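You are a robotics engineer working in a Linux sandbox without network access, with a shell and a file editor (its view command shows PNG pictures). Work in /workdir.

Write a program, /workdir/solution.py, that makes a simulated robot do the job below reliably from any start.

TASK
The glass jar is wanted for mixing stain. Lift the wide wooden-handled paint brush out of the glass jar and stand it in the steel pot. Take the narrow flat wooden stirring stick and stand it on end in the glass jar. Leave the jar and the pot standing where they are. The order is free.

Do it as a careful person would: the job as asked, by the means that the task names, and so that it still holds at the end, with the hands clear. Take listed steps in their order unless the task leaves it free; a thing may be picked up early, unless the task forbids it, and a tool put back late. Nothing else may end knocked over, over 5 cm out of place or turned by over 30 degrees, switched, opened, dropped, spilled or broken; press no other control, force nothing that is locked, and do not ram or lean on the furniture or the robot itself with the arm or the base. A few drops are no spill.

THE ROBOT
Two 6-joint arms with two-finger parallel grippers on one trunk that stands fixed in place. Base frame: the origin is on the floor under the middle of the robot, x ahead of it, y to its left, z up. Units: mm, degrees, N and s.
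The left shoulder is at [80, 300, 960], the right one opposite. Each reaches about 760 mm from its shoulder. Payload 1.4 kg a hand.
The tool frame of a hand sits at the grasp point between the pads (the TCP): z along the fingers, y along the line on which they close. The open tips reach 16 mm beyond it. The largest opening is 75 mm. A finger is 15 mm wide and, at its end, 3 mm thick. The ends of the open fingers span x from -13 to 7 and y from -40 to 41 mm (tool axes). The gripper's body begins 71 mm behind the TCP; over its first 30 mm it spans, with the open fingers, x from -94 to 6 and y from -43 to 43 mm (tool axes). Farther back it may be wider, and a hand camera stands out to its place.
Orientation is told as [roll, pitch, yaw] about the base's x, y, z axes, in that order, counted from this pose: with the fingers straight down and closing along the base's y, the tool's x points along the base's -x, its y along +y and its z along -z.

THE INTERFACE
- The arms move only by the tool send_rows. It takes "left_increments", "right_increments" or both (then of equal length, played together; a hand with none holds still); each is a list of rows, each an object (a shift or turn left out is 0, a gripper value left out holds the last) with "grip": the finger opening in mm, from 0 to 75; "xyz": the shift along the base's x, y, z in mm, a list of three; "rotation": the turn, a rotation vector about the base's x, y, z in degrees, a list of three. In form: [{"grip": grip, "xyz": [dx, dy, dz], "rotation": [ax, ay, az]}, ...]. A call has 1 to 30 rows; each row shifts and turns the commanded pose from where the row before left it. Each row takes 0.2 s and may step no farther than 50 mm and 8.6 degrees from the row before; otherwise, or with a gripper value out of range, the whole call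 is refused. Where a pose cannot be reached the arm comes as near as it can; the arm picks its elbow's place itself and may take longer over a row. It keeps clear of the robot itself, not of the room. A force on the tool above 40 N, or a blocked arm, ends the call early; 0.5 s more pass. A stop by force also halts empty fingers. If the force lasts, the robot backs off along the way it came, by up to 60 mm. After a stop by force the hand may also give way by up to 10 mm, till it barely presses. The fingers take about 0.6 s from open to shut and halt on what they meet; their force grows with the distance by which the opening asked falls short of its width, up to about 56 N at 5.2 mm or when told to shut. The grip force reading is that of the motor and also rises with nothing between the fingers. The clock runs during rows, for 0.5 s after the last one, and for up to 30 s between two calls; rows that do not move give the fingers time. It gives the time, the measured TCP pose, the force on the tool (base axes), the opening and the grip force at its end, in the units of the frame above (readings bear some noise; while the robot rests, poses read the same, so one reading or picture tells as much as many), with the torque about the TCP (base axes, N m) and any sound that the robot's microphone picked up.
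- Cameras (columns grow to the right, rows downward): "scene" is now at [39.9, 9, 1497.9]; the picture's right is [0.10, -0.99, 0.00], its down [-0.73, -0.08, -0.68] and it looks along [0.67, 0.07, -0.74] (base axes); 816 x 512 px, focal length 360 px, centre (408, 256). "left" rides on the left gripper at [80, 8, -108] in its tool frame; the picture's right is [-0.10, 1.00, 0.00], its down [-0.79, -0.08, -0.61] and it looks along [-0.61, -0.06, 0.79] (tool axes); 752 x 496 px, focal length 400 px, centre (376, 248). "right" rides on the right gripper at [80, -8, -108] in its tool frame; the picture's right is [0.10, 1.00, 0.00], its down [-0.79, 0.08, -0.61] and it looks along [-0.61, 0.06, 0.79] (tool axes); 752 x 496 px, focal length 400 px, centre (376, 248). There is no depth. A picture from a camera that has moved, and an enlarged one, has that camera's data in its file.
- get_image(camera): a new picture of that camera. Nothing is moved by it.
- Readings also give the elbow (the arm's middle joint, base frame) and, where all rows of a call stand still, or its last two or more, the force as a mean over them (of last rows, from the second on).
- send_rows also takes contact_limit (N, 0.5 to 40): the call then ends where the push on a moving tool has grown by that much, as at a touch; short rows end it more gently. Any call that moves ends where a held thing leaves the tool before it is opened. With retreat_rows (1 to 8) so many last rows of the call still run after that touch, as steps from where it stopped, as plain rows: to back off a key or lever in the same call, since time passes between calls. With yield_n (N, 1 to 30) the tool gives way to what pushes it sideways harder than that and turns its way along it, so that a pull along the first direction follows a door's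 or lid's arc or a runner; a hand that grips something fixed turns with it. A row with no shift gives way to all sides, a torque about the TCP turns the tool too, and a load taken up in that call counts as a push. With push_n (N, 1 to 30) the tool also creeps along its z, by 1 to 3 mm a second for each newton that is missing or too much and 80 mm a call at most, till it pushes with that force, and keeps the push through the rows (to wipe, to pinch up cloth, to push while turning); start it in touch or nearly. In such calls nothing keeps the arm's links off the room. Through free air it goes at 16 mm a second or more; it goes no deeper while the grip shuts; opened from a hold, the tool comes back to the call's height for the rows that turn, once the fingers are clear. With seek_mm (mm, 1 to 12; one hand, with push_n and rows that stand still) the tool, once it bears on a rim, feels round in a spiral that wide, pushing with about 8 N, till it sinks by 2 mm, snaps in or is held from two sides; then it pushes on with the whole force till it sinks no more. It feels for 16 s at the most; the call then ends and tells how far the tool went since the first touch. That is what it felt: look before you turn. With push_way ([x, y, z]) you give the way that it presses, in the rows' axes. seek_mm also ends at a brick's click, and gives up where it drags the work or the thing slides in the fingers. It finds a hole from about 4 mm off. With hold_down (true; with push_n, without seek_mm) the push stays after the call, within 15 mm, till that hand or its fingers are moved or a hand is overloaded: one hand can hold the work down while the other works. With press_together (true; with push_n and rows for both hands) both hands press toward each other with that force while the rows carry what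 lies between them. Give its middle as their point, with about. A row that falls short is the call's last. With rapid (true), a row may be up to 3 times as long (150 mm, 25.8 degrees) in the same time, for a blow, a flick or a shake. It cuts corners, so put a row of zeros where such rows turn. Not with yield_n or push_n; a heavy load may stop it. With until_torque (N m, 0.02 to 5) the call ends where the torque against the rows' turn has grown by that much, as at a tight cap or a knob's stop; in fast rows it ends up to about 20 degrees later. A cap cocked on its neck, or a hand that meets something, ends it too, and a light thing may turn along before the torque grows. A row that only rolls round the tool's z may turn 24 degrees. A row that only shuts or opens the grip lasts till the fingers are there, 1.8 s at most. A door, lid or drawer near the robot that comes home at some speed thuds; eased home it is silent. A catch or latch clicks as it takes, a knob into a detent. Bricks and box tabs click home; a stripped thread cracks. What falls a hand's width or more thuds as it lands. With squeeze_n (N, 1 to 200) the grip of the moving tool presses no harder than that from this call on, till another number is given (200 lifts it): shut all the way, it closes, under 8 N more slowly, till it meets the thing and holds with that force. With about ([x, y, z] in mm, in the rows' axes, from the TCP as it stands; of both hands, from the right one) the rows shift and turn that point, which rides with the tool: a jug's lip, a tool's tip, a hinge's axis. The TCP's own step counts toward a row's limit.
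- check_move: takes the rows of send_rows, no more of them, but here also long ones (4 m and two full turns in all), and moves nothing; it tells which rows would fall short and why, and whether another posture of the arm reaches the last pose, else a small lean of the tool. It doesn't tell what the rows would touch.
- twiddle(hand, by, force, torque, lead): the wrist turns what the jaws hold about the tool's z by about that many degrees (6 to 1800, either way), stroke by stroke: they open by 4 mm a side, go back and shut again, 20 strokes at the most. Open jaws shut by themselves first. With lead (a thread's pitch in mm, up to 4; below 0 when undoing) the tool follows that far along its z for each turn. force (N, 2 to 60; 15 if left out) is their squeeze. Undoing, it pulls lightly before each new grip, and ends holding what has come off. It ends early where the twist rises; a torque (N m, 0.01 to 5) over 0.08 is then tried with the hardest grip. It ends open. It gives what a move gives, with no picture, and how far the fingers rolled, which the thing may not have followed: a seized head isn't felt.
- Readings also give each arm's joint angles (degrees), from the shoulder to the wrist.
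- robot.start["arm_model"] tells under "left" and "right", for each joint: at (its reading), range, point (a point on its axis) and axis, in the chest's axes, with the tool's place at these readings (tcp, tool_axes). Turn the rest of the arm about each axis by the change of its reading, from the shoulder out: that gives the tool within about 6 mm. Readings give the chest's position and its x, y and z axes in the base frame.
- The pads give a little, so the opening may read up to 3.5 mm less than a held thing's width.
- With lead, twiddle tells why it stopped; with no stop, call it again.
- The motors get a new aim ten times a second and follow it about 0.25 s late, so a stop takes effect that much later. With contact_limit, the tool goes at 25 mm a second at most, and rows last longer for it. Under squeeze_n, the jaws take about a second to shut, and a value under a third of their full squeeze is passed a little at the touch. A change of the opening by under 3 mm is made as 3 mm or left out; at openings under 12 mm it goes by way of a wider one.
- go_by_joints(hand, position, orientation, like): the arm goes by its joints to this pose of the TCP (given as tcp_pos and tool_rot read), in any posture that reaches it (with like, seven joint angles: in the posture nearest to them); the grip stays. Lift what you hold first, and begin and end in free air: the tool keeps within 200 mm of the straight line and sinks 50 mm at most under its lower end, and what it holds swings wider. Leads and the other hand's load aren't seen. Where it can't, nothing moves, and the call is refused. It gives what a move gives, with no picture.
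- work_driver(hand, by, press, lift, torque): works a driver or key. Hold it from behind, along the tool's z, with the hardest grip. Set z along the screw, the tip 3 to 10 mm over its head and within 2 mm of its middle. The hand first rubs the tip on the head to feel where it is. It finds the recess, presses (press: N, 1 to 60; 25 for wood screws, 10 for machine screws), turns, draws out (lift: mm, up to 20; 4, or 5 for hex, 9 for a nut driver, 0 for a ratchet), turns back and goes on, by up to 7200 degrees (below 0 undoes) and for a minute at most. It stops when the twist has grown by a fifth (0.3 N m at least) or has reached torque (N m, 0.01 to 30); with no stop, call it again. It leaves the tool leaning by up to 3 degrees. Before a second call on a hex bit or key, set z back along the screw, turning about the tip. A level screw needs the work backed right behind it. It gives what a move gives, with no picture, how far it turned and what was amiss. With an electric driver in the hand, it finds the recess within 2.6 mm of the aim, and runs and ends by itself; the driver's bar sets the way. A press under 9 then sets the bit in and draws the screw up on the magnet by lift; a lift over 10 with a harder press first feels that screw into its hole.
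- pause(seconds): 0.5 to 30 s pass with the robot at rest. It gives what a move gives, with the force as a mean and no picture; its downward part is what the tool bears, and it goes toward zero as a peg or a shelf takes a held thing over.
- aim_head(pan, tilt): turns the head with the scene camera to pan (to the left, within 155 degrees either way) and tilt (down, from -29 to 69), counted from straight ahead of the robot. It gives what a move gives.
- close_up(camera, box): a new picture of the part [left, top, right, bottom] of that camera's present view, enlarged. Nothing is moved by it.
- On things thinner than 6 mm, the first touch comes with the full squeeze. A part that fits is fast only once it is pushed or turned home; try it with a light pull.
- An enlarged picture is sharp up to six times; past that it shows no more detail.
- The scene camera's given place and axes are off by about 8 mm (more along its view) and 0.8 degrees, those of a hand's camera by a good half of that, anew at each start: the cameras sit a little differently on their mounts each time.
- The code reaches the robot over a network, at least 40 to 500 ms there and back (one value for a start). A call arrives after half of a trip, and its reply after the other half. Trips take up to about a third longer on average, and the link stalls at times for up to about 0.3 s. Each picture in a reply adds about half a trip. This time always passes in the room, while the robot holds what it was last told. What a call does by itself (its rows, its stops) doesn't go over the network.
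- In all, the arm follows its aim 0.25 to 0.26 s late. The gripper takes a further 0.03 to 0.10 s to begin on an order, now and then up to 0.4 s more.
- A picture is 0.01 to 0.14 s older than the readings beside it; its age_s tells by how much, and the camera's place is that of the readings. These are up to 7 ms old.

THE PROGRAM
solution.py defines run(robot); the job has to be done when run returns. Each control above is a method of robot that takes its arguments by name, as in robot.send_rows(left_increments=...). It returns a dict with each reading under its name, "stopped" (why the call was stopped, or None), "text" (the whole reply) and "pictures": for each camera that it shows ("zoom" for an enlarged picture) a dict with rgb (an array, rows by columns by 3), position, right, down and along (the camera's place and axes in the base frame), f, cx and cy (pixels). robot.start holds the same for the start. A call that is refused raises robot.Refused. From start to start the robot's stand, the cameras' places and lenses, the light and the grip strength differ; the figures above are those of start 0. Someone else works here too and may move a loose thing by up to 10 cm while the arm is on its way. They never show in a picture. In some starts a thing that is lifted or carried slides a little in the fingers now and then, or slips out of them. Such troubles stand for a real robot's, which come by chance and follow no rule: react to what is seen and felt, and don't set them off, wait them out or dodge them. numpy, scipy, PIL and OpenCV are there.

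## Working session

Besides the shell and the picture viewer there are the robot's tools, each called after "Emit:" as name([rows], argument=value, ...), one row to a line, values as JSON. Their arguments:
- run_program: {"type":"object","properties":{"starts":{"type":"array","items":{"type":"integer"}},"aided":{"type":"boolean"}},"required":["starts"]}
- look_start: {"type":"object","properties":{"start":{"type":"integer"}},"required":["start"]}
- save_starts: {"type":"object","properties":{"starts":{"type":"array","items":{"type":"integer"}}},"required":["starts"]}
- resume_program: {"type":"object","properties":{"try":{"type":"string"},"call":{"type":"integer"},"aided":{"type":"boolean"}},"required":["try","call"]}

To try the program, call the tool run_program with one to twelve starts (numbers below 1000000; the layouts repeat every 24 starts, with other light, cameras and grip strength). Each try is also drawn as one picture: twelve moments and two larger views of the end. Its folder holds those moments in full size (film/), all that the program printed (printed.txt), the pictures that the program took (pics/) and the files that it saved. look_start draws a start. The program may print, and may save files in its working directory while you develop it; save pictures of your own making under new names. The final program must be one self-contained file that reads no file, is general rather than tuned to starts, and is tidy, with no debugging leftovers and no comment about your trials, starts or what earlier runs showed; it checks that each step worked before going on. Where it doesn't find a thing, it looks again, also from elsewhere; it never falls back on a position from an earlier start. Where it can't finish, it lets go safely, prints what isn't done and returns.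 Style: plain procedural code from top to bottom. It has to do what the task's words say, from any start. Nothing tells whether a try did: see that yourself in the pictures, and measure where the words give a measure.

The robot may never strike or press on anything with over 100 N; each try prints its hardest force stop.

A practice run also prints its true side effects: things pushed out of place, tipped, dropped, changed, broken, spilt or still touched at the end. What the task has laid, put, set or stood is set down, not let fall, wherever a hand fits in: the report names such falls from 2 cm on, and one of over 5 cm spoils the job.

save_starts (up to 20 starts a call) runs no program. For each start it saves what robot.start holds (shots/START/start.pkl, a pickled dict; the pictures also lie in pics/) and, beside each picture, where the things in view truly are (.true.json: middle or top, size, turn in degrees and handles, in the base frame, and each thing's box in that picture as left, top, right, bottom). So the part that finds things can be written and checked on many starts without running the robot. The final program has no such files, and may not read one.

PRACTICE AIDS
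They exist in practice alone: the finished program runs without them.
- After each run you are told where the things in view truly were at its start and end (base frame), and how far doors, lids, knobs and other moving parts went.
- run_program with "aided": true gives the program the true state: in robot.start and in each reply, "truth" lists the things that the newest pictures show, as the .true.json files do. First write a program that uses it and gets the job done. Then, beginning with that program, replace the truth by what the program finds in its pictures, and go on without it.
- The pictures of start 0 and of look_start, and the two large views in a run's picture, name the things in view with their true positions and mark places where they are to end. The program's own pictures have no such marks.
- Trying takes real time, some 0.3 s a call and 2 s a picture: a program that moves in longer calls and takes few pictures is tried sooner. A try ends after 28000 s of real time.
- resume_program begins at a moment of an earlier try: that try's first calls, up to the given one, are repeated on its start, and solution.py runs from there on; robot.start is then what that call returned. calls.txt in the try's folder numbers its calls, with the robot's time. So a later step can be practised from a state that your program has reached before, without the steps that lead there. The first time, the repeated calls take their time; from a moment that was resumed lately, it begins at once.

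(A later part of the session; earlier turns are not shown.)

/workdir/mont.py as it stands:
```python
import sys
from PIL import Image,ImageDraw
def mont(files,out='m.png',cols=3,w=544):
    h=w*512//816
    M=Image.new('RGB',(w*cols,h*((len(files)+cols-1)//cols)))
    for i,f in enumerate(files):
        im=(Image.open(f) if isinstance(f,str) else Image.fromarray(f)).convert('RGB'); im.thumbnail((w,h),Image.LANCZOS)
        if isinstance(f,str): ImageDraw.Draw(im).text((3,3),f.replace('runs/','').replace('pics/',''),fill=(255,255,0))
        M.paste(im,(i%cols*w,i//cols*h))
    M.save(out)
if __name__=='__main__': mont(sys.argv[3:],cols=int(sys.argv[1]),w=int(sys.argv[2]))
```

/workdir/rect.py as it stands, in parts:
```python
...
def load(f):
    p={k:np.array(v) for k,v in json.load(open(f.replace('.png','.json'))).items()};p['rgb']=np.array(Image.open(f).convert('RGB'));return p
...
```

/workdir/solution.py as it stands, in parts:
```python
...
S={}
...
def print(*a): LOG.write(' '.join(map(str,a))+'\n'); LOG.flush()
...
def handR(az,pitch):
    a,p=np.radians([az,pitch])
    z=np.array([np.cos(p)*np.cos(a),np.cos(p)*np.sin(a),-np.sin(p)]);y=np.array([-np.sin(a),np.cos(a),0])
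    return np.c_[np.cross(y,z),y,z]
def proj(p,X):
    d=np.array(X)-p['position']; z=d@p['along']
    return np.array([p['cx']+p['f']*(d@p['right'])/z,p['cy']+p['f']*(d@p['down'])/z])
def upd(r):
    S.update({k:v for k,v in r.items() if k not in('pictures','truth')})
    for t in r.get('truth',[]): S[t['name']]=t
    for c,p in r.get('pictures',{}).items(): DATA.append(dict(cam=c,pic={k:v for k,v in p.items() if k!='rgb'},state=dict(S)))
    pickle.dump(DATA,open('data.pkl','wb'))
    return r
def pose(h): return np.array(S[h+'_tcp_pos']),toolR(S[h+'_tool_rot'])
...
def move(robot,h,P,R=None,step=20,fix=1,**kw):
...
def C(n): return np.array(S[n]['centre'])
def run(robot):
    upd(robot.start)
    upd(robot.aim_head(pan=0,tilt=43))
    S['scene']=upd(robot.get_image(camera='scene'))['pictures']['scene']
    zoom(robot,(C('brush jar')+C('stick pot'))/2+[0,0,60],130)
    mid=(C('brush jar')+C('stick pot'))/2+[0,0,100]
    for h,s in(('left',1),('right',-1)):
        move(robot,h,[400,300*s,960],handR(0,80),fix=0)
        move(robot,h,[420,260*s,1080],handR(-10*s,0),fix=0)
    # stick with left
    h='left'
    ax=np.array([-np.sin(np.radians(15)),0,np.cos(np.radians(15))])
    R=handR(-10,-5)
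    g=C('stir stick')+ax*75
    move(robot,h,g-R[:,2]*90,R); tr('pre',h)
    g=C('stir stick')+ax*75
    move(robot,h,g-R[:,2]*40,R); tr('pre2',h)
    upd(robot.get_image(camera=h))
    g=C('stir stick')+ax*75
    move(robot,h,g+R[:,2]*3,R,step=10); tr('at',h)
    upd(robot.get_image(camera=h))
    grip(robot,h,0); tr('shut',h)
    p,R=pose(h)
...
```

View /workdir/m.png

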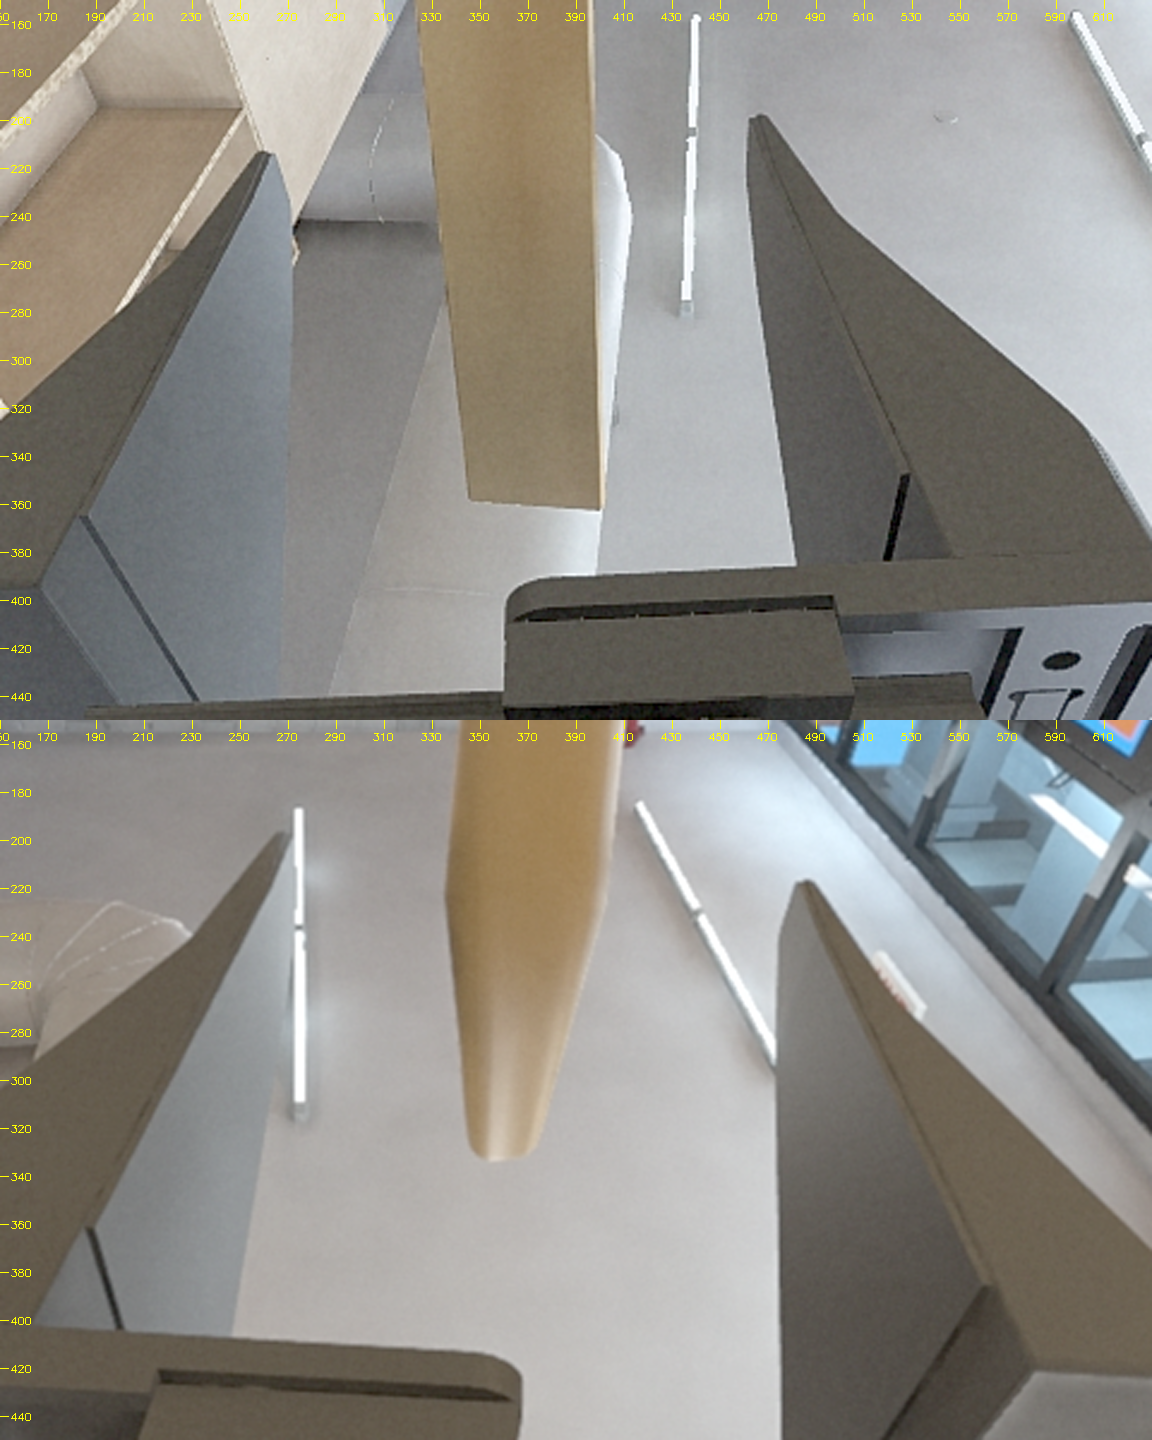

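```bash
cd /workdir; cp solution.py aided0.py; python3 - <<'E'
s=open('aided0.py').read()
s=s[:s.index('def run(robot)')]+'''
def run(robot):
    upd(robot.start)
    h='right'
    move(robot,h,[400,-300,960],handR(0,80),fix=0)
    move(robot,h,[420,-260,1080],handR(10,0),fix=0)
    move(robot,h,[620,-200,1150],handR(10,0),fix=0)
    p0=pose(h)[0]; q0=np.array(S[h+'_joint angles']); c=np.zeros(3)
    seq=[(0,0,6)]*6+[(0,0,-6)]*10+[(5,0,0)]*4+[(-5,0,0)]*6+[(0,4,0)]*3+[(0,-4,0)]*4+[(0,0,30),(4,0,0),(-8,0,0),(0,0,-30),(4,0,0),(-8,0,0)]
    for d in seq:
        d=np.array(d,float); c+=d
        upd(robot.send_rows(right_increments=[{'xyz':(d/2).tolist()}]*2))
        print(c.astype(int),(pose(h)[0]-p0).round(1),(S[h+'_joint angles']-q0).round(1)[[0,1,3,4]],np.round(S[h+'_ft_force']).astype(int))
    upd(robot.pause(seconds=3)); print((pose(h)[0]-p0).round(1))
'''
open('solution.py','w').write(s)
E
```

```text
(no output)
```

Emit:
run_program(starts=[0,5], aided=true)

```text
start 0: the program ran to its end; ended at 52 s after 43 calls; force stops 0; side effects: none; picture: runs/007_start0/film.png
truly, at the start (base frame, mm): stain brush middle [650.0, 80.0, 959.0], turned -90.0 degrees; stick pot middle [650.0, -80.0, 915.0], turned -90.0 degrees; stir stick middle [625.0, -80.0, 975.0], turned -90.0 degrees; brush jar middle [650.0, 80.0, 905.0], turned -90.0 degrees; toe kick block middle [785.0, 240.0, 869.0], turned -90.0 degrees; drawer liner panel middle [810.0, -340.0, 856.0], turned -90.0 degrees; staple gun middle [830.0, -200.0, 894.0], turned -82.0 degrees; wall cleat middle [775.0, 530.0, 869.0], turned -88.0 degrees; staple gun lever middle [829.0, -200.0, 967.0], turned to -0.0 degrees (shut 0.0, open 19.0)
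truly, at the end (base frame, mm): stain brush middle [650.0, 80.0, 959.0], turned -90.0 degrees; stick pot middle [650.0, -80.0, 915.0], turned -90.0 degrees; stir stick middle [625.0, -80.0, 975.0], turned -90.0 degrees; brush jar middle [650.0, 80.0, 905.0], turned -90.0 degrees; staple gun lever middle [829.0, -200.0, 967.0], turned to -0.0 degrees (shut 0.0, open 19.0); staple gun middle [830.0, -200.0, 894.0], turned -82.0 degrees; drawer liner panel middle [810.0, -340.0, 856.0], turned -90.0 degrees; felted display panel middle [810.0, -40.0, 859.0], turned -92.0 degrees; toe kick block middle [785.0, 240.0, 869.0], turned -90.0 degrees; tape measure middle [950.0, -340.0, 883.0], turned -70.0 degrees; wall cleat middle [775.0, 530.0, 869.0], turned -88.0 degrees
truly, parts that move: staple gun lever turns from 0 (shut) to 19 (open) degrees: -0 at the start, -0 to -0 on the way, -0 at the end

start 5: the program ran to its end; ended at 65 s after 43 calls; force stops 0; side effects: none; picture: runs/007_start5/film.png
truly, at the start (base frame, mm): stain brush middle [550.0, 80.0, 959.0], turned -90.0 degrees; stick pot middle [550.0, -80.0, 915.0], turned -90.0 degrees; stir stick middle [525.0, -80.0, 975.0], turned -90.0 degrees; brush jar middle [550.0, 80.0, 905.0], turned -90.0 degrees; toe kick block middle [685.0, 240.0, 869.0], turned -90.0 degrees; drawer liner panel middle [710.0, -340.0, 856.0], turned -90.0 degrees; staple gun middle [730.0, -200.0, 894.0], turned -82.0 degrees; staple gun lever middle [729.0, -200.0, 967.0], turned to -0.0 degrees (shut 0.0, open 19.0); wall cleat middle [675.0, 530.0, 869.0], turned -88.0 degrees; felted display panel middle [710.0, -40.0, 859.0], turned -92.0 degrees; shelf pin rail middle [810.0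, 230.0, 859.0], turned -87.0 degrees; screw gun plug middle [780.0, -535.0, 853.0], turned 110.0 degrees
truly, at the end (base frame, mm): stain brush middle [550.0, 80.0, 959.0], turned -90.0 degrees; stick pot middle [550.0, -80.0, 915.0], turned -90.0 degrees; stir stick middle [525.0, -80.0, 975.0], turned -90.0 degrees; brush jar middle [550.0, 80.0, 905.0], turned -90.0 degrees; staple gun lever middle [729.0, -200.0, 967.0], turned to -0.0 degrees (shut 0.0, open 19.0); staple gun middle [730.0, -200.0, 894.0], turned -82.0 degrees; toe kick block middle [685.0, 240.0, 869.0], turned -90.0 degrees; drawer liner panel middle [710.0, -340.0, 856.0], turned -90.0 degrees; felted display panel middle [710.0, -40.0, 859.0], turned -92.0 degrees; wall cleat middle [675.0, 530.0, 869.0], turned -88.0 degrees; tape measure middle [850.0, -340.0, 883.0], turned -70.0 degrees; spray adhesive button middle [983.0, -244.0, 1049.0], slid to -0.0 (shut 0.0, open 3.0); marked shelf middle [865.0, -30.0, 859.0], turned -89.0 degrees; shelf pin rail middle [810.0, 230.0, 859.0], turned -87.0 degrees; spray adhesive middle [984.0, -242.0, 943.0], turned -20.0 degrees
truly, parts that move: staple gun lever turns from 0 (shut) to 19 (open) degrees: -0 at the start, -0 to -0 on the way, -0 at the end; spray adhesive button slides from 0 (shut) to 3 (open) mm: -0 at the start, -0 to -0 on the way, -0 at the end
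```

```bash
cd /workdir; paste runs/007_start0/log.txt <(cut -d']' -f2,4 runs/007_start5/log.txt) | tr -s ' \t' ' '
```

```text
[0 0 6] [0. 0.1 4.3] [ 0. 0. -1.1 1.3] [-6 -2 -3] [0.5 0.8 3.8] [-4 -2 -2
[ 0 0 12] [0.3 0.4 8. ] [ 0. 0. -2.2 2.7] [-3 -1 -3] [0.9 0.7 9.2] [-1 -1 -1
[ 0 0 18] [ 0.6 0.3 14.8] [ 0. 0. -3.7 4.1] [-3 -1 -2] [ 1.1 0.9 13.9] [-3 -1 -3
[ 0 0 24] [ 1. 0.3 21.4] [ 0. 0. -5.1 5.5] [-4 -1 -3] [ 1.4 1. 20.5] [-3 -1 -3
[ 0 0 30] [ 1. 0.5 27.6] [ 0. 0. -6.5 6.9] [-6 -2 -5] [ 1.5 1.1 26.3] [-3 -1 -2
[ 0 0 36] [ 0.9 -0.2 33. ] [-0.1 0. -7.8 8.2] [-4 -1 -5] [ 1.3 1.3 32.9] [-3 -1 -3
[ 0 0 30] [ 0.9 0.6 33. ] [ 0.1 0. -7.7 8. ] [1 0 3] [ 1.3 1.3 31.1] [2 0 3
[ 0 0 24] [ 1.1 0.2 25.9] [ 0. 0. -6.2 6.7] [ 2 -1 2] [ 1.2 1.2 23.8] [1 0 2
[ 0 0 18] [ 1.2 0.1 20.2] [ 0. 0. -4.9 5.3] [4 0 3] [ 1.4 1.3 18.6] [2 0 2
[ 0 0 12] [ 0.8 0.8 14.2] [ 0.1 0. -3.6 4. ] [ 2 -1 2] [ 1.1 1.1 13.6] [1 0 2
[0 0 6] [0.6 0.4 9.3] [ 0. 0. -2.5 2.9] [0 0 4] [1. 1.1 8.4] [0 0 2
[0 0 0] [0.1 0.7 3.7] [ 0.1 0. -1.1 1.3] [ 1 -1 2] [0.7 1.3 3.7] [1 0 2
[ 0 0 -6] [ 0.4 0.4 -0.3] [ 0. 0.2 -0.2 0.2] [ 0 -1 2] [ 0.8 1.5 -3.7] [1 0 2
[ 0 0 -12] [ 0.3 0.6 -7.1] [ 0.1 0.3 1.2 -1.3] [2 0 2] [ 0.2 1.2 -9. ] [0 0 2
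[ 0 0 -18] [ 0.3 0.2 -13.6] [ 0. 0.5 2.3 -2.6] [0 0 2] [ 0.1 0.9 -14.1] [0 0 2
[ 0 0 -24] [ 0.3 0.7 -19.9] [ 0.1 0.8 3.5 -4.1] [-1 0 1] [ 1. -0.2 -20.5] [2 0 3
[ 5 0 -24] [ 4. 0.5 -29.8] [ 0. 1.9 3.4 -4.1] [-4 -2 -1] [ 3.9 0.7 -29.1] [-8 -1 -2
[ 10 0 -24] [ 8.8 0.2 -25.4] [-0.1 2.7 2. -4.1] [-6 -1 -2] [ 8.9 1.5 -26. ] [-4 -1 -1
[ 15 0 -24] [ 14.1 0.9 -25.1] [-0.2 3.9 0.6 -4.1] [-5 -1 -2] [ 14.3 1.6 -25.3] [-5 -1 -2
[ 20 0 -24] [ 18.7 1.5 -23.1] [-0.2 4.8 -0.8 -4. ] [-8 0 -3] [ 19.4 2.1 -24.6] [-5 -1 -1
[ 15 0 -24] [ 17.9 1.9 -25. ] [-0.1 4.7 -0.4 -4. ] [7 1 2] [ 18.7 3. -25.6] [3 0 0
[ 10 0 -24] [ 15. 1.9 -31.3] [-0.1 4.4 0.7 -4. ] [8 3 1] [ 15.3 2.8 -32.9] [6 1 0
[ 5 0 -24] [ 10.1 1.3 -30.7] [ 0. 3.2 2. -4. ] [4 1 1] [ 10.4 2. -30.6] [6 1 1
[ 0 0 -24] [ 3.9 1.4 -32.5] [ 0.1 2.1 3.6 -4.2] [5 1 0] [ 4.9 1.7 -31.4] [5 1 1
[ -5 0 -24] [ -1.6 0.5 -32.5] [ 0.1 0.9 5. -4.4] [7 0 1] [ 0. 1.4 -33.1] [5 1 1
[-10 0 -24] [ -4.8 0. -31.4] [ 0.1 0.1 5.7 -4.5] [5 0 1] [ -4.8 1.5 -32.6] [6 0 1
[-10 4 -24] [ -5.6 3.6 -32.3] [ 0.6 0.1 5.9 -4.6] [4 1 1] [ -5.6 5.2 -33.3] [ 1 -1 -1
[-10 8 -24] [ -6.3 7.7 -32.1] [ 1.3 0.1 5.9 -4.6] [5 1 0] [ -6.2 9. -33. ] [2 1 0
[-10 12 -24] [ -7. 11.5 -32.2] [ 1.8 0.2 5.9 -4.6] [-1 -1 -1] [ -7. 12.4 -33.2] [1 0 0
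[-10 8 -24] [ -6.8 9.9 -32. ] [ 1.6 0.1 5.9 -4.6] [4 1 0] [ -6.7 10.7 -33.2] [2 0 0
[-10 4 -24] [ -6.2 6.9 -32. ] [ 1.2 0.1 5.9 -4.6] [3 1 0] [ -6.1 8.3 -32.9] [3 1 1
[-10 0 -24] [ -6.9 3.7 -32. ] [ 0.8 -0.1 6.1 -4.6] [4 2 0] [ -5.7 3.9 -32.6] [5 2 1
[-10 -4 -24] [ -5.9 -1.2 -32.1] [ 0.1 -0.1 6.1 -4.6] [4 1 1] [ -5. 0.2 -32.3] [7 3 2
[-10 -4 6] [-4.7 -1.2 -6.4] [ 0.1 -0.8 1.1 1.1] [ 0 0 -3] [-5.6 0.1 -7.1] [-1 1 -3
[-6 -4 6] [-4.3 -1.8 0.3] [-0.1 -0.9 0.5 1.1] [-2 0 -2] [-4.5 -0.7 -1.7] [-5 -1 -3
[-14 -4 6] [-8.8 -1.8 1. ] [ 0. -2. 1.5 1.2] [5 1 1] [-9.1 -1.1 1.6] [4 1 1
[-14 -4 -24] [-12.2 -2.8 -23. ] [ 0. -1.9 7.1 -4.6] [-1 0 2] [-12.1 -1.1 -22.1] [2 0 3
[-10 -4 -24] [-11.4 -3. -26. ] [-0.1 -1.6 7.1 -4.7] [0 1 0] [-10.9 -1.6 -27.7] [-4 0 0
[-18 -4 -24] [-13.2 -2.1 -32.1] [ 0.1 -1.7 8. -4.8] [5 1 2] [-13.2 -1.1 -32.3] [4 1 1
[-13.3 -2.2 -32.2] 
```

```bash
cd /workdir
cat > vis.py <<'E'
import cv2
import numpy as np
from scipy.spatial.transform import Rotation

BENCH_Z = 850.0
UP = np.array([0.0, 0.0, 1.0])

# Sections: height over the foot, half width, half thickness, roundness (1 square, 2 round).
BRUSH = dict(name="brush", length=210.0, rings=(0, 2, 3, 7), wood=(76, 205), sections=np.array([
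    [0, 18.8, 5.5, 1.2], [43, 19.0, 6.5, 1.2], [43.1, 20.0, 8.0, 1.2], [70, 20.0, 8.0, 1.2],
    [70.1, 18.3, 6.5, 1.6], [101, 8.2, 6.0, 1.6], [162, 10.8, 7.0, 1.6], [210, 5.8, 3.7, 1.6]]))
STICK = dict(name="stick", length=250.0, rings=(0, 1), wood=(0, 250), sections=np.array([
    [0, 12.0, 2.0, 1.02], [250, 12.0, 2.0, 1.02]]))
JAR = dict(name="jar", length=110.0, rings=(0, 1), sections=np.array([
    [0, 35.0, 35.0, 2], [110, 35.5, 35.5, 2]]))
POT = dict(name="pot", length=130.0, rings=(0, 1), sections=np.array([
    [0, 33.0, 33.0, 2], [130, 34.5, 34.5, 2]]))


def unit(v):
    return v / (np.linalg.norm(v, axis=-1, keepdims=True) + 1e-12)


def turn(degrees):
    return Rotation.from_rotvec(degrees, degrees=True).as_matrix()


def make_view(picture):
    """Adds to a picture the colour and edge maps that outlines are matched against."""
    view = dict(picture)
    view["axes"] = np.array([picture["right"], picture["down"], picture["along"]], float)
    rgb = cv2.GaussianBlur(picture["rgb"].astype(np.float32), (0, 0), 0.9)
    red, green, blue = np.moveaxis(np.log(rgb + 10), -1, 0)
    view["colour"] = np.dstack([(red + green + blue) / 3, red - blue, green - (red + blue) / 2])
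    weighted = view["colour"] * np.float32([0.8, 1.5, 1.5])
    gx = cv2.Sobel(weighted, cv2.CV_32F, 1, 0, scale=1 / 8)
    gy = cv2.Sobel(weighted, cv2.CV_32F, 0, 1, scale=1 / 8)
    view["edges"] = np.dstack([(gx * gx).sum(-1), (gx * gy).sum(-1), (gy * gy).sum(-1)])
    _, warm, green = np.moveaxis(view["colour"], -1, 0)
    view["wood"] = np.clip((warm - 0.3) / 0.25, 0, 1) * np.clip(2 - np.abs(green - 0.14 * warm) / 0.08, 0, 1)
    return view


def project(view, points):
    local = (points - view["position"]) @ view["axes"].T
    return local[..., :2] / np.maximum(local[..., 2:], 5) * view["f"] + [view["cx"], view["cy"]]


def sample(image, pixels):
    grid = (pixels.reshape(len(pixels), -1, 2) - 0.5).astype(np.float32)
    values = cv2.remap(image, grid, None, cv2.INTER_LINEAR, borderValue=0)
    return values.reshape(pixels.shape[:-1] + image.shape[2:])


def edge_strength(edges, normal):
    """How much more the colour changes across a line than along it."""
    xx, xy, yy = np.moveaxis(edges, -1, 0)
    across = xx * normal[..., 0] ** 2 + 2 * xy * normal[..., 0] * normal[..., 1] + yy * normal[..., 1] ** 2
    return np.maximum(np.sqrt(np.abs(across)) - 1.5 * np.sqrt(np.abs(xx + yy - across)), 0)


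def outline(shape, eye, foot, axes, span=(0, 1000)):
    """Short pieces of a thing's outline as seen from eye, for many poses at once.

    Gives their ends (poses, pieces, 2, xyz), with the thing on their left, how much each
    counts (poses, pieces) and their heights over the foot (pieces).
    """
    table = shape["sections"]
    eye = np.einsum("nij,ni->nj", axes, eye - foot)
    low, high = max(span[0], 0), min(span[1], shape["length"])
    nodes = np.linspace(low + 2, high - 2, 25)
    heights = nodes[:, None] + [-0.5, 0.5]
    a, b, q = (np.interp(heights, table[:, 0], table[:, k]) for k in (1, 2, 3))
    side = unit(np.stack([-eye[:, 1], eye[:, 0]], -1))[:, None, None]
    u, v = np.abs(a * side[..., 0]) + 1e-6, np.abs(b * side[..., 1]) + 1e-6
    reach = (u ** q + v ** q) ** (1 / q)
    right = np.stack([a * np.sign(side[..., 0]) * (u / reach) ** (q - 1),
                      b * np.sign(side[..., 1]) * (v / reach) ** (q - 1), heights + 0 * u], -1)
    pieces = [right, right[:, :, ::-1] * [-1, -1, 1]]
    smooth = np.abs(a[:, 1] - a[:, 0]) < 0.5
    weights = [np.tile(smooth * 1.0, (len(eye), 2))]
    levels = [nodes, nodes]
    for index in shape["rings"]:
        z, a, b, q = table[index]
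        if not low <= z <= high:
            continue
        angles = np.radians(np.arange(7.5, 360, 15)[:, None] + [-1, 1])
        ring = np.stack([np.cos(angles), np.sin(angles)], -1)
        power = q / (q - 1)
        ring = ring / (np.abs(ring) ** power).sum(-1, keepdims=True) ** (1 / power) * [a, b]
        step = ring[:, 1] - ring[:, 0]
        facing = np.einsum("npk,pk->np", eye[:, None, :2] - ring[:, 0], step[:, ::-1] * [1, -1]) > 0
        above = (eye[:, 2] > z)[:, None]
        cap = above if z == shape["length"] else ~above if z == 0 else np.zeros_like(above)
        inner = 0.3 if "wood" in shape else 1.0
        length = np.linalg.norm(step, axis=-1)
        weights.append(np.where(facing, np.where(cap, inner, 1.0), cap) * length / length.max())
        ring = np.concatenate([ring, np.full((24, 2, 1), z)], -1)
        pieces.append(np.where(above[..., None, None], ring, ring[:, ::-1]))
        levels.append(np.full(24, z))
    pieces = np.concatenate(pieces, 1)
    world = (pieces.reshape(len(eye), -1, 3) @ axes.transpose(0, 2, 1) + foot[:, None]).reshape(pieces.shape)
    return world, np.concatenate(weights, 1), np.concatenate(levels)


def in_picture(view, pieces):
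    """Pixel places and outward normals of outline pieces."""
    ends = project(view, pieces)
    along = unit(ends[..., 1, :] - ends[..., 0, :])
    return ends.mean(-2), along[..., ::-1] * [-1, 1]


def support(view, places, normals, wooden, offsets):
    """How well the picture bears out an edge at these pixel offsets along each normal (0 to 1)."""
    normals = normals[..., None, :]
    pixels = places[..., None, :] + offsets[:, None] * normals
    strength = edge_strength(sample(view["edges"], pixels), normals)
    found = strength ** 2 / (strength ** 2 + 0.018 ** 2)
    if wooden.any():
        inside = sample(view["wood"], pixels - 2.5 * normals)
        found = found * np.where(wooden[:, None], 0.1 + 0.9 * inside, 1)
    return found, strength


def fit(view, model, spread, tries=3000, keep=12):
    """Finds the parameters, each near 0 by about its spread, at which a model's outline meets the picture's edges.

    model(parameters) gives outline pieces, their weights and which of them border on wood.
    Gives the parameters and the share of the outline that the picture bears out.
    """
    spread = np.asarray(spread, float)
    height, width = view["wood"].shape

    def trace(x):
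        pieces, weights, wooden = model(x * spread)
        places, normals = in_picture(view, pieces)
        seen = ((places > 3) & (places < [width - 3, height - 3])).all(-1)
        return places, normals, weights * seen, wooden

    def rate(x, offsets):
        places, normals, weights, wooden = trace(x)
        found = support(view, places, normals, wooden, offsets)[0].max(-1)
        share = (found * weights).sum(1) / np.maximum(weights.sum(1), 15)
        return share - 0.008 * (x ** 2).sum(1), share

    random = np.random.default_rng(0)
    x = random.normal(size=(tries, len(spread)))
    x[0] = 0
    for scatter in (0.25, 0.1, 0):
        best = x[np.argsort(-rate(x, np.arange(-4.0, 5, 2))[0])[:5 * keep]]
        x = np.vstack([best, np.repeat(best, 12, 0) + scatter * random.normal(size=(12 * len(best), len(spread)))])
    x = best[::3][:keep] if tries > 1 else best[:1]
    count = len(spread)
    for window in (6, 5, 4, 3, 3, 2, 2, 1.5, 1.5, 1.2, 1.2):
        places, normals, weights, wooden = trace(x)
        moved = trace((x[:, None] + 1e-3 * np.eye(count)).reshape(-1, count))[0].reshape(len(x), count, -1, 2)
        slope = ((moved - places[:, None]) * normals[:, None]).sum(-1).transpose(0, 2, 1) / 1e-3
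        offsets = np.arange(-2.5, 2.51, 0.25) * window
        found, strength = support(view, places, normals, wooden, offsets)
        near = np.exp(-0.5 * (offsets / window) ** 2)
        pull = found * (strength / (strength.max(-1, keepdims=True) + 1e-9)) ** 2 * near
        miss = (pull * offsets).sum(-1) / (pull.sum(-1) + 1e-6)
        weights = weights * pull.max(-1) / window ** 2
        normal = np.einsum("np,npi,npj->nij", weights, slope, slope) + np.eye(count)
        x = x + np.linalg.solve(normal, (np.einsum("np,npi,np->ni", weights, slope, miss) - x)[..., None])[..., 0]
    merit, share = rate(x, np.array([-0.7, 0.7]))
    return x[merit.argmax()] * spread, share[merit.argmax()]


def fit_thing(view, shape, place, spread, span=(0, 1000), tries=3000):
    """Fits a thing whose foot and axes are place(parameters). Gives foot, axes and the match."""
    def model(x):
        pieces, weights, levels = outline(shape, view["position"], *place(x), span)
        low, high = shape.get("wood", (1, 0))
        return pieces, weights, (levels >= low) & (levels <= high + 5)

    x, share = fit(view, model, spread, tries)
    foot, axes = place(x[None])
    return foot[0], axes[0], share
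E
cat > dbg.py <<'E'
import pickle,glob,json,time,numpy as np,cv2
from PIL import Image
from scipy.spatial.transform import Rotation as Rot
from mont import mont
R0=np.diag([-1.,1,-1])
def toolR(rpy): return Rot.from_euler('xyz',rpy,degrees=True).as_matrix()@R0
def records(run):
    D=pickle.load(open(run+'/data.pkl','rb')); fs=sorted(glob.glob(run+'/pics/*.png'))
    order={'scene':0,'right':1,'left':2}
    fs=sorted(fs[:3],key=lambda f:order[f.split('_')[-1][:-4]])+fs[3:]
    if len(fs)==len(D)+3: fs=fs[3:]
    for d,f in zip(D,fs): d['file']=f
    return D
def pic(d):
    p=dict(d['pic']);p['rgb']=np.array(Image.open(d['file']).convert('RGB'));return p
def draw(V,im,view,pieces,w,col=(0,255,0)):
    pl,n=V.in_picture(view,pieces)
    for p,q,ww in zip(pl[0],n[0],w[0]):
        if ww>0.05 and np.abs(p).max()<5000:
            cv2.circle(im,tuple(((p-.5)*8).astype(int).tolist()),10,col,-1,cv2.LINE_AA,3)
def drawthing(V,im,view,shape,foot,axes,span=(0,1000),col=(0,255,0)):
    pc,w,_=V.outline(shape,view['position'],foot[None],axes[None],span);draw(V,im,view,pc,w,col)
E
cat > t1.py <<'E'
from dbg import *
import vis as V
ims=[]
for s in range(1,9):
    D=records(f'runs/006_start{s}'); d=[d for d in D if d['cam']=='zoom'][0]
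    v=V.make_view(pic(d)); im=v['rgb'].copy(); t=time.time(); o=[];F={}
    for sh,n in((V.JAR,'brush jar'),(V.POT,'stick pot')):
        c=np.array(d['state'][n]['centre'])
        foot,ax,sc=V.fit_thing(v,sh,lambda x:(np.c_[c[:2]+x,np.full(len(x),850.)],np.tile(np.eye(3),(len(x),1,1))),[20,20])
        drawthing(V,im,v,sh,foot,ax);o+=[(foot-c)[:2].round(1),round(sc,2)];F[n]=foot
    for sh,n,span in((V.BRUSH,'brush jar',(0,999)),(V.STICK,'stick pot',(120,999))):
        def place(x):
            foot=F[n]+np.c_[x[:,:2],np.full(len(x),4.)]
            return foot,V.turn(np.c_[x[:,2:4],0*x[:,0]])@V.turn(np.c_[0*x[:,:2],90+x[:,4]])
        foot,ax,sc=V.fit_thing(v,sh,place,[10,10,10,10,30],span)
        drawthing(V,im,v,sh,foot,ax,span,(255,0,255));o+=['|',(foot-F[n])[:2].round(1),np.degrees(ax[:2,2]).round(1),round(np.degrees(np.arctan2(ax[1,0],ax[0,0]))),round(sc,2)]
        print('   ',V.sample(v['colour'],V.project(v,(foot+ax[:,2]*np.array([140,180])[:,None])[None])).round(2).ravel(),end='')
    print(s,*o,round(time.time()-t,1)); ims.append(im)
mont(ims[:4],cols=2,w=816)
E
python3 t1.py
```

```text
    [4.7  0.69 0.1  4.72 0.68 0.1 ]    [4.39 0.46 0.05 4.66 0.66 0.07]1 [8.7 6.1] 0.76 [8.6 3.2] 0.76 | [ 0.4 -0.2] [0.1 0.5] 91 0.74 | [-1.1  2.2] [-14.3  -0.1] 91 0.79 1.4
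    [4.46 0.76 0.13 4.48 0.77 0.13]    [4.36 0.65 0.09 4.38 0.76 0.09]2 [ -5.2 -12.8] 0.53 [ -3.6 -11.8] 0.66 | [-0.2 -2. ] [-1.2  1. ] 91 0.79 | [ 5.1 -1.4] [-15.7   1.3] 88 0.88 1.3
    [4.69 0.67 0.11 4.71 0.65 0.12]    [4.67 0.52 0.07 4.64 0.63 0.08]3 [ 4.6 17.7] 0.62 [ 4.2 18. ] 0.7 | [4.9 1. ] [-4.9 -0.9] 93 0.75 | [5.9 0.8] [-16.4  -0.2] 94 0.74 1.3
    [4.54 0.8  0.15 4.58 0.77 0.13]    [4.57 0.69 0.11 4.5  0.72 0.11]4 [0.3 1. ] 0.69 [1.9 0.2] 0.8 | [4.6 0.4] [-4.2 -0.4] 92 0.79 | [-2.7  1.8] [-12.7  -0.6] 93 0.83 1.3
    [4.52 0.62 0.12 4.55 0.61 0.12]    [4.15 0.39 0.07 4.47 0.58 0.08]5 [-5.2  5.8] 0.69 [-7.1  5.3] 0.74 | [-0.2  0.5] [-0.2 -0.7] 91 0.72 | [-2.3  3.2] [-14.1  -0.9] 100 0.59 1.2
    [4.55 0.71 0.13 4.57 0.71 0.14]    [4.44 0.56 0.08 4.49 0.68 0.09]6 [-4.7  3.2] 0.6 [-4.8  3.8] 0.71 | [5.5 1.8] [-4.6 -1.3] 94 0.74 | [2.6 0.8] [-15.4  -0.3] 89 0.82 1.3
    [4.51 0.88 0.13 4.53 0.86 0.13]    [3.96 0.64 0.09 4.49 0.82 0.09]7 [ 2.6 -0.2] 0.74 [ 2.3 -4.9] 0.73 | [-1.3 -0.6] [1.4 1. ] 90 0.84 | [-13.1   3.9] [-10.6  -0.4] 91 0.86 1.3
    [4.61 0.76 0.12 4.64 0.76 0.13]    [4.62 0.63 0.09 4.56 0.72 0.09]8 [14.7  9.2] 0.68 [14.1  8.9] 0.76 | [5.5 1.1] [-4.7 -0.7] 93 0.79 | [-3.4  2.5] [-13.2  -0.8] 98 0.81 1.3
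```

View /workdir/m.png

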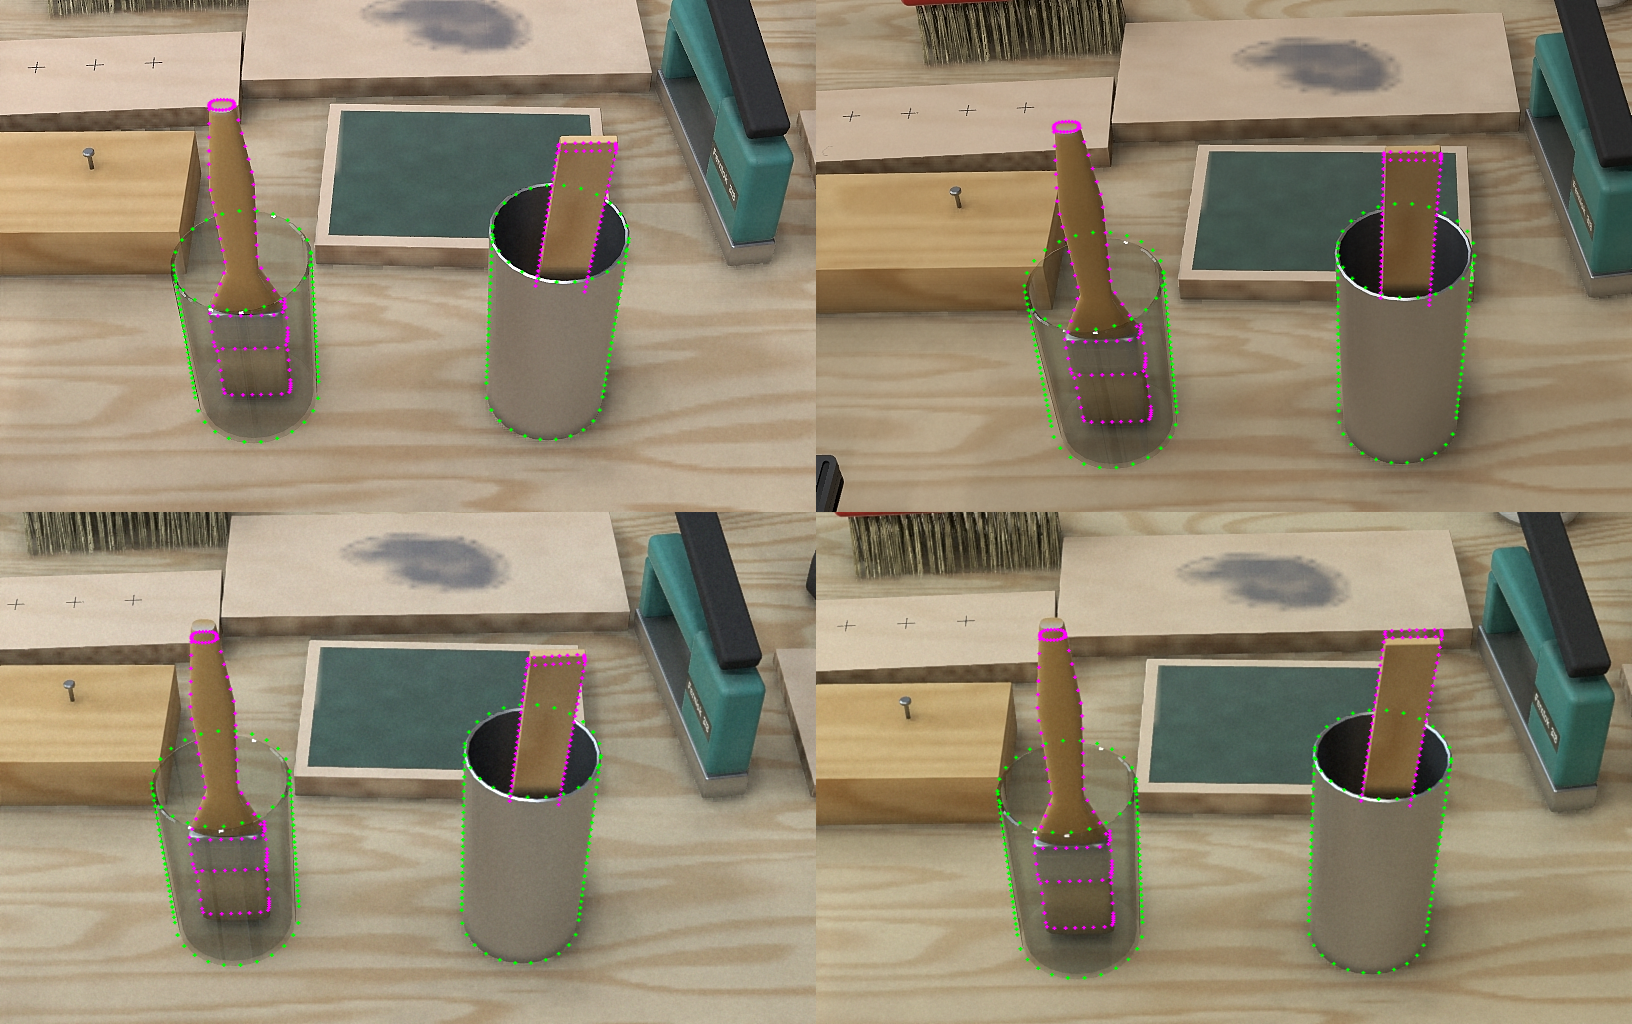

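```bash
cd /workdir; cat > t2.py <<'E'
from dbg import *
import vis as V
from scipy.optimize import least_squares
P={'5':('left',{'tipi':[(264,213.5),(462.5,198)],'tipo':[(257.5,213),(469,198.5)],'up1':[(272,238),(461,222)],'up2':[(267,440),(482,385)],'low':[(167,394),(545,381)],'o1':[(222,260),(500,239)],'o2':[(150,324),(602,327)],'o3':[None,(630,374)]}),
'7':('right',{'tipi':[(271,197),(481,216)],'tipo':[(266,196.5),(488,217)],'up1':[None,(474,240)],'up2':[(246,407),(475,450)],'low':[(164,400),(580,421)],'o1':[(230,239),(526,267)],'o2':[(164,291),(630,371)]})}
for s,(h,pts) in P.items():
    d=[d for d in records(f'runs/006_start{s}') if d['cam']==h][1]
    R=toolR(d['state'][h+'_tool_rot']); p=d['pic']
    v=dict(p);v['axes']=np.array([p['right'],p['down'],p['along']])@R;v['position']=R.T@(p['position']-d['state'][h+'_tcp_pos'])
    tips=np.array([[5,-37.5,15.5],[5,37.5,15.5]])
    o=least_squares(lambda o:(V.project(v,tips-o)-pts['tipi']).ravel(),[0,0,0]); print(s,o.x.round(1),o.fun.round(1))
    c=v['position']+o.x
    for k,l in pts.items():
        out=[]
        for sg,u in zip((-1,1),l):
            if u is None: continue
            r=np.array([(u[0]-376)/400.4,(u[1]-248)/400.4,1])@v['axes']
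            t=(sg*37.5-c[1])/r[1] if k in('up1','up2','low') else (6-c[0])/r[0]
            out.append((c+t*r).round(1))
        print('  ',k,*out)
E
python3 t2.py
```

```text
5 [ 4.1  5.6 -5.3] [ 0.1  0.8 -0.1 -0.8]
   tipi [  6.  -37.   14.4] [ 6.  37.1 13.4]
   tipo [  6.  -39.7  15.2] [ 6.  39.3 12.6]
   up1 [ -6.5 -37.5  15.8] [-6.7 37.5 16.4]
   up2 [-47.9 -37.5 -44.9] [-41.7  37.5 -32.7]
   low [ 13.6 -37.5 -65.9] [ 16.6  37.5 -70. ]
   o1 [  6.  -45.1 -12.2] [  6.   44.3 -12.7]
   o2 [  6.  -57.3 -38.5] [  6.   59.  -49.8]
   o3 [  6.   59.1 -62.7]
7 [-0.1 -1.   2.3] [-0.1  0.7  0.1 -0.7]
   tipi [  6.  -37.2  14.3] [ 6.  36.8 13.4]
   tipo [  6.  -38.9  14.4] [ 6.  39.2 13.2]
   up1 [-5.8 37.5 15. ]
   up2 [-41.  -37.5 -36.4] [-49.5  37.5 -42.4]
   low [ 15.4 -37.5 -68.4] [ 11.8  37.5 -66.1]
   o1 [  6. -44. -11.] [  6.   45.  -13.5]
   o2 [  6.  -53.5 -34. ] [  6.   59.1 -49.4]
```

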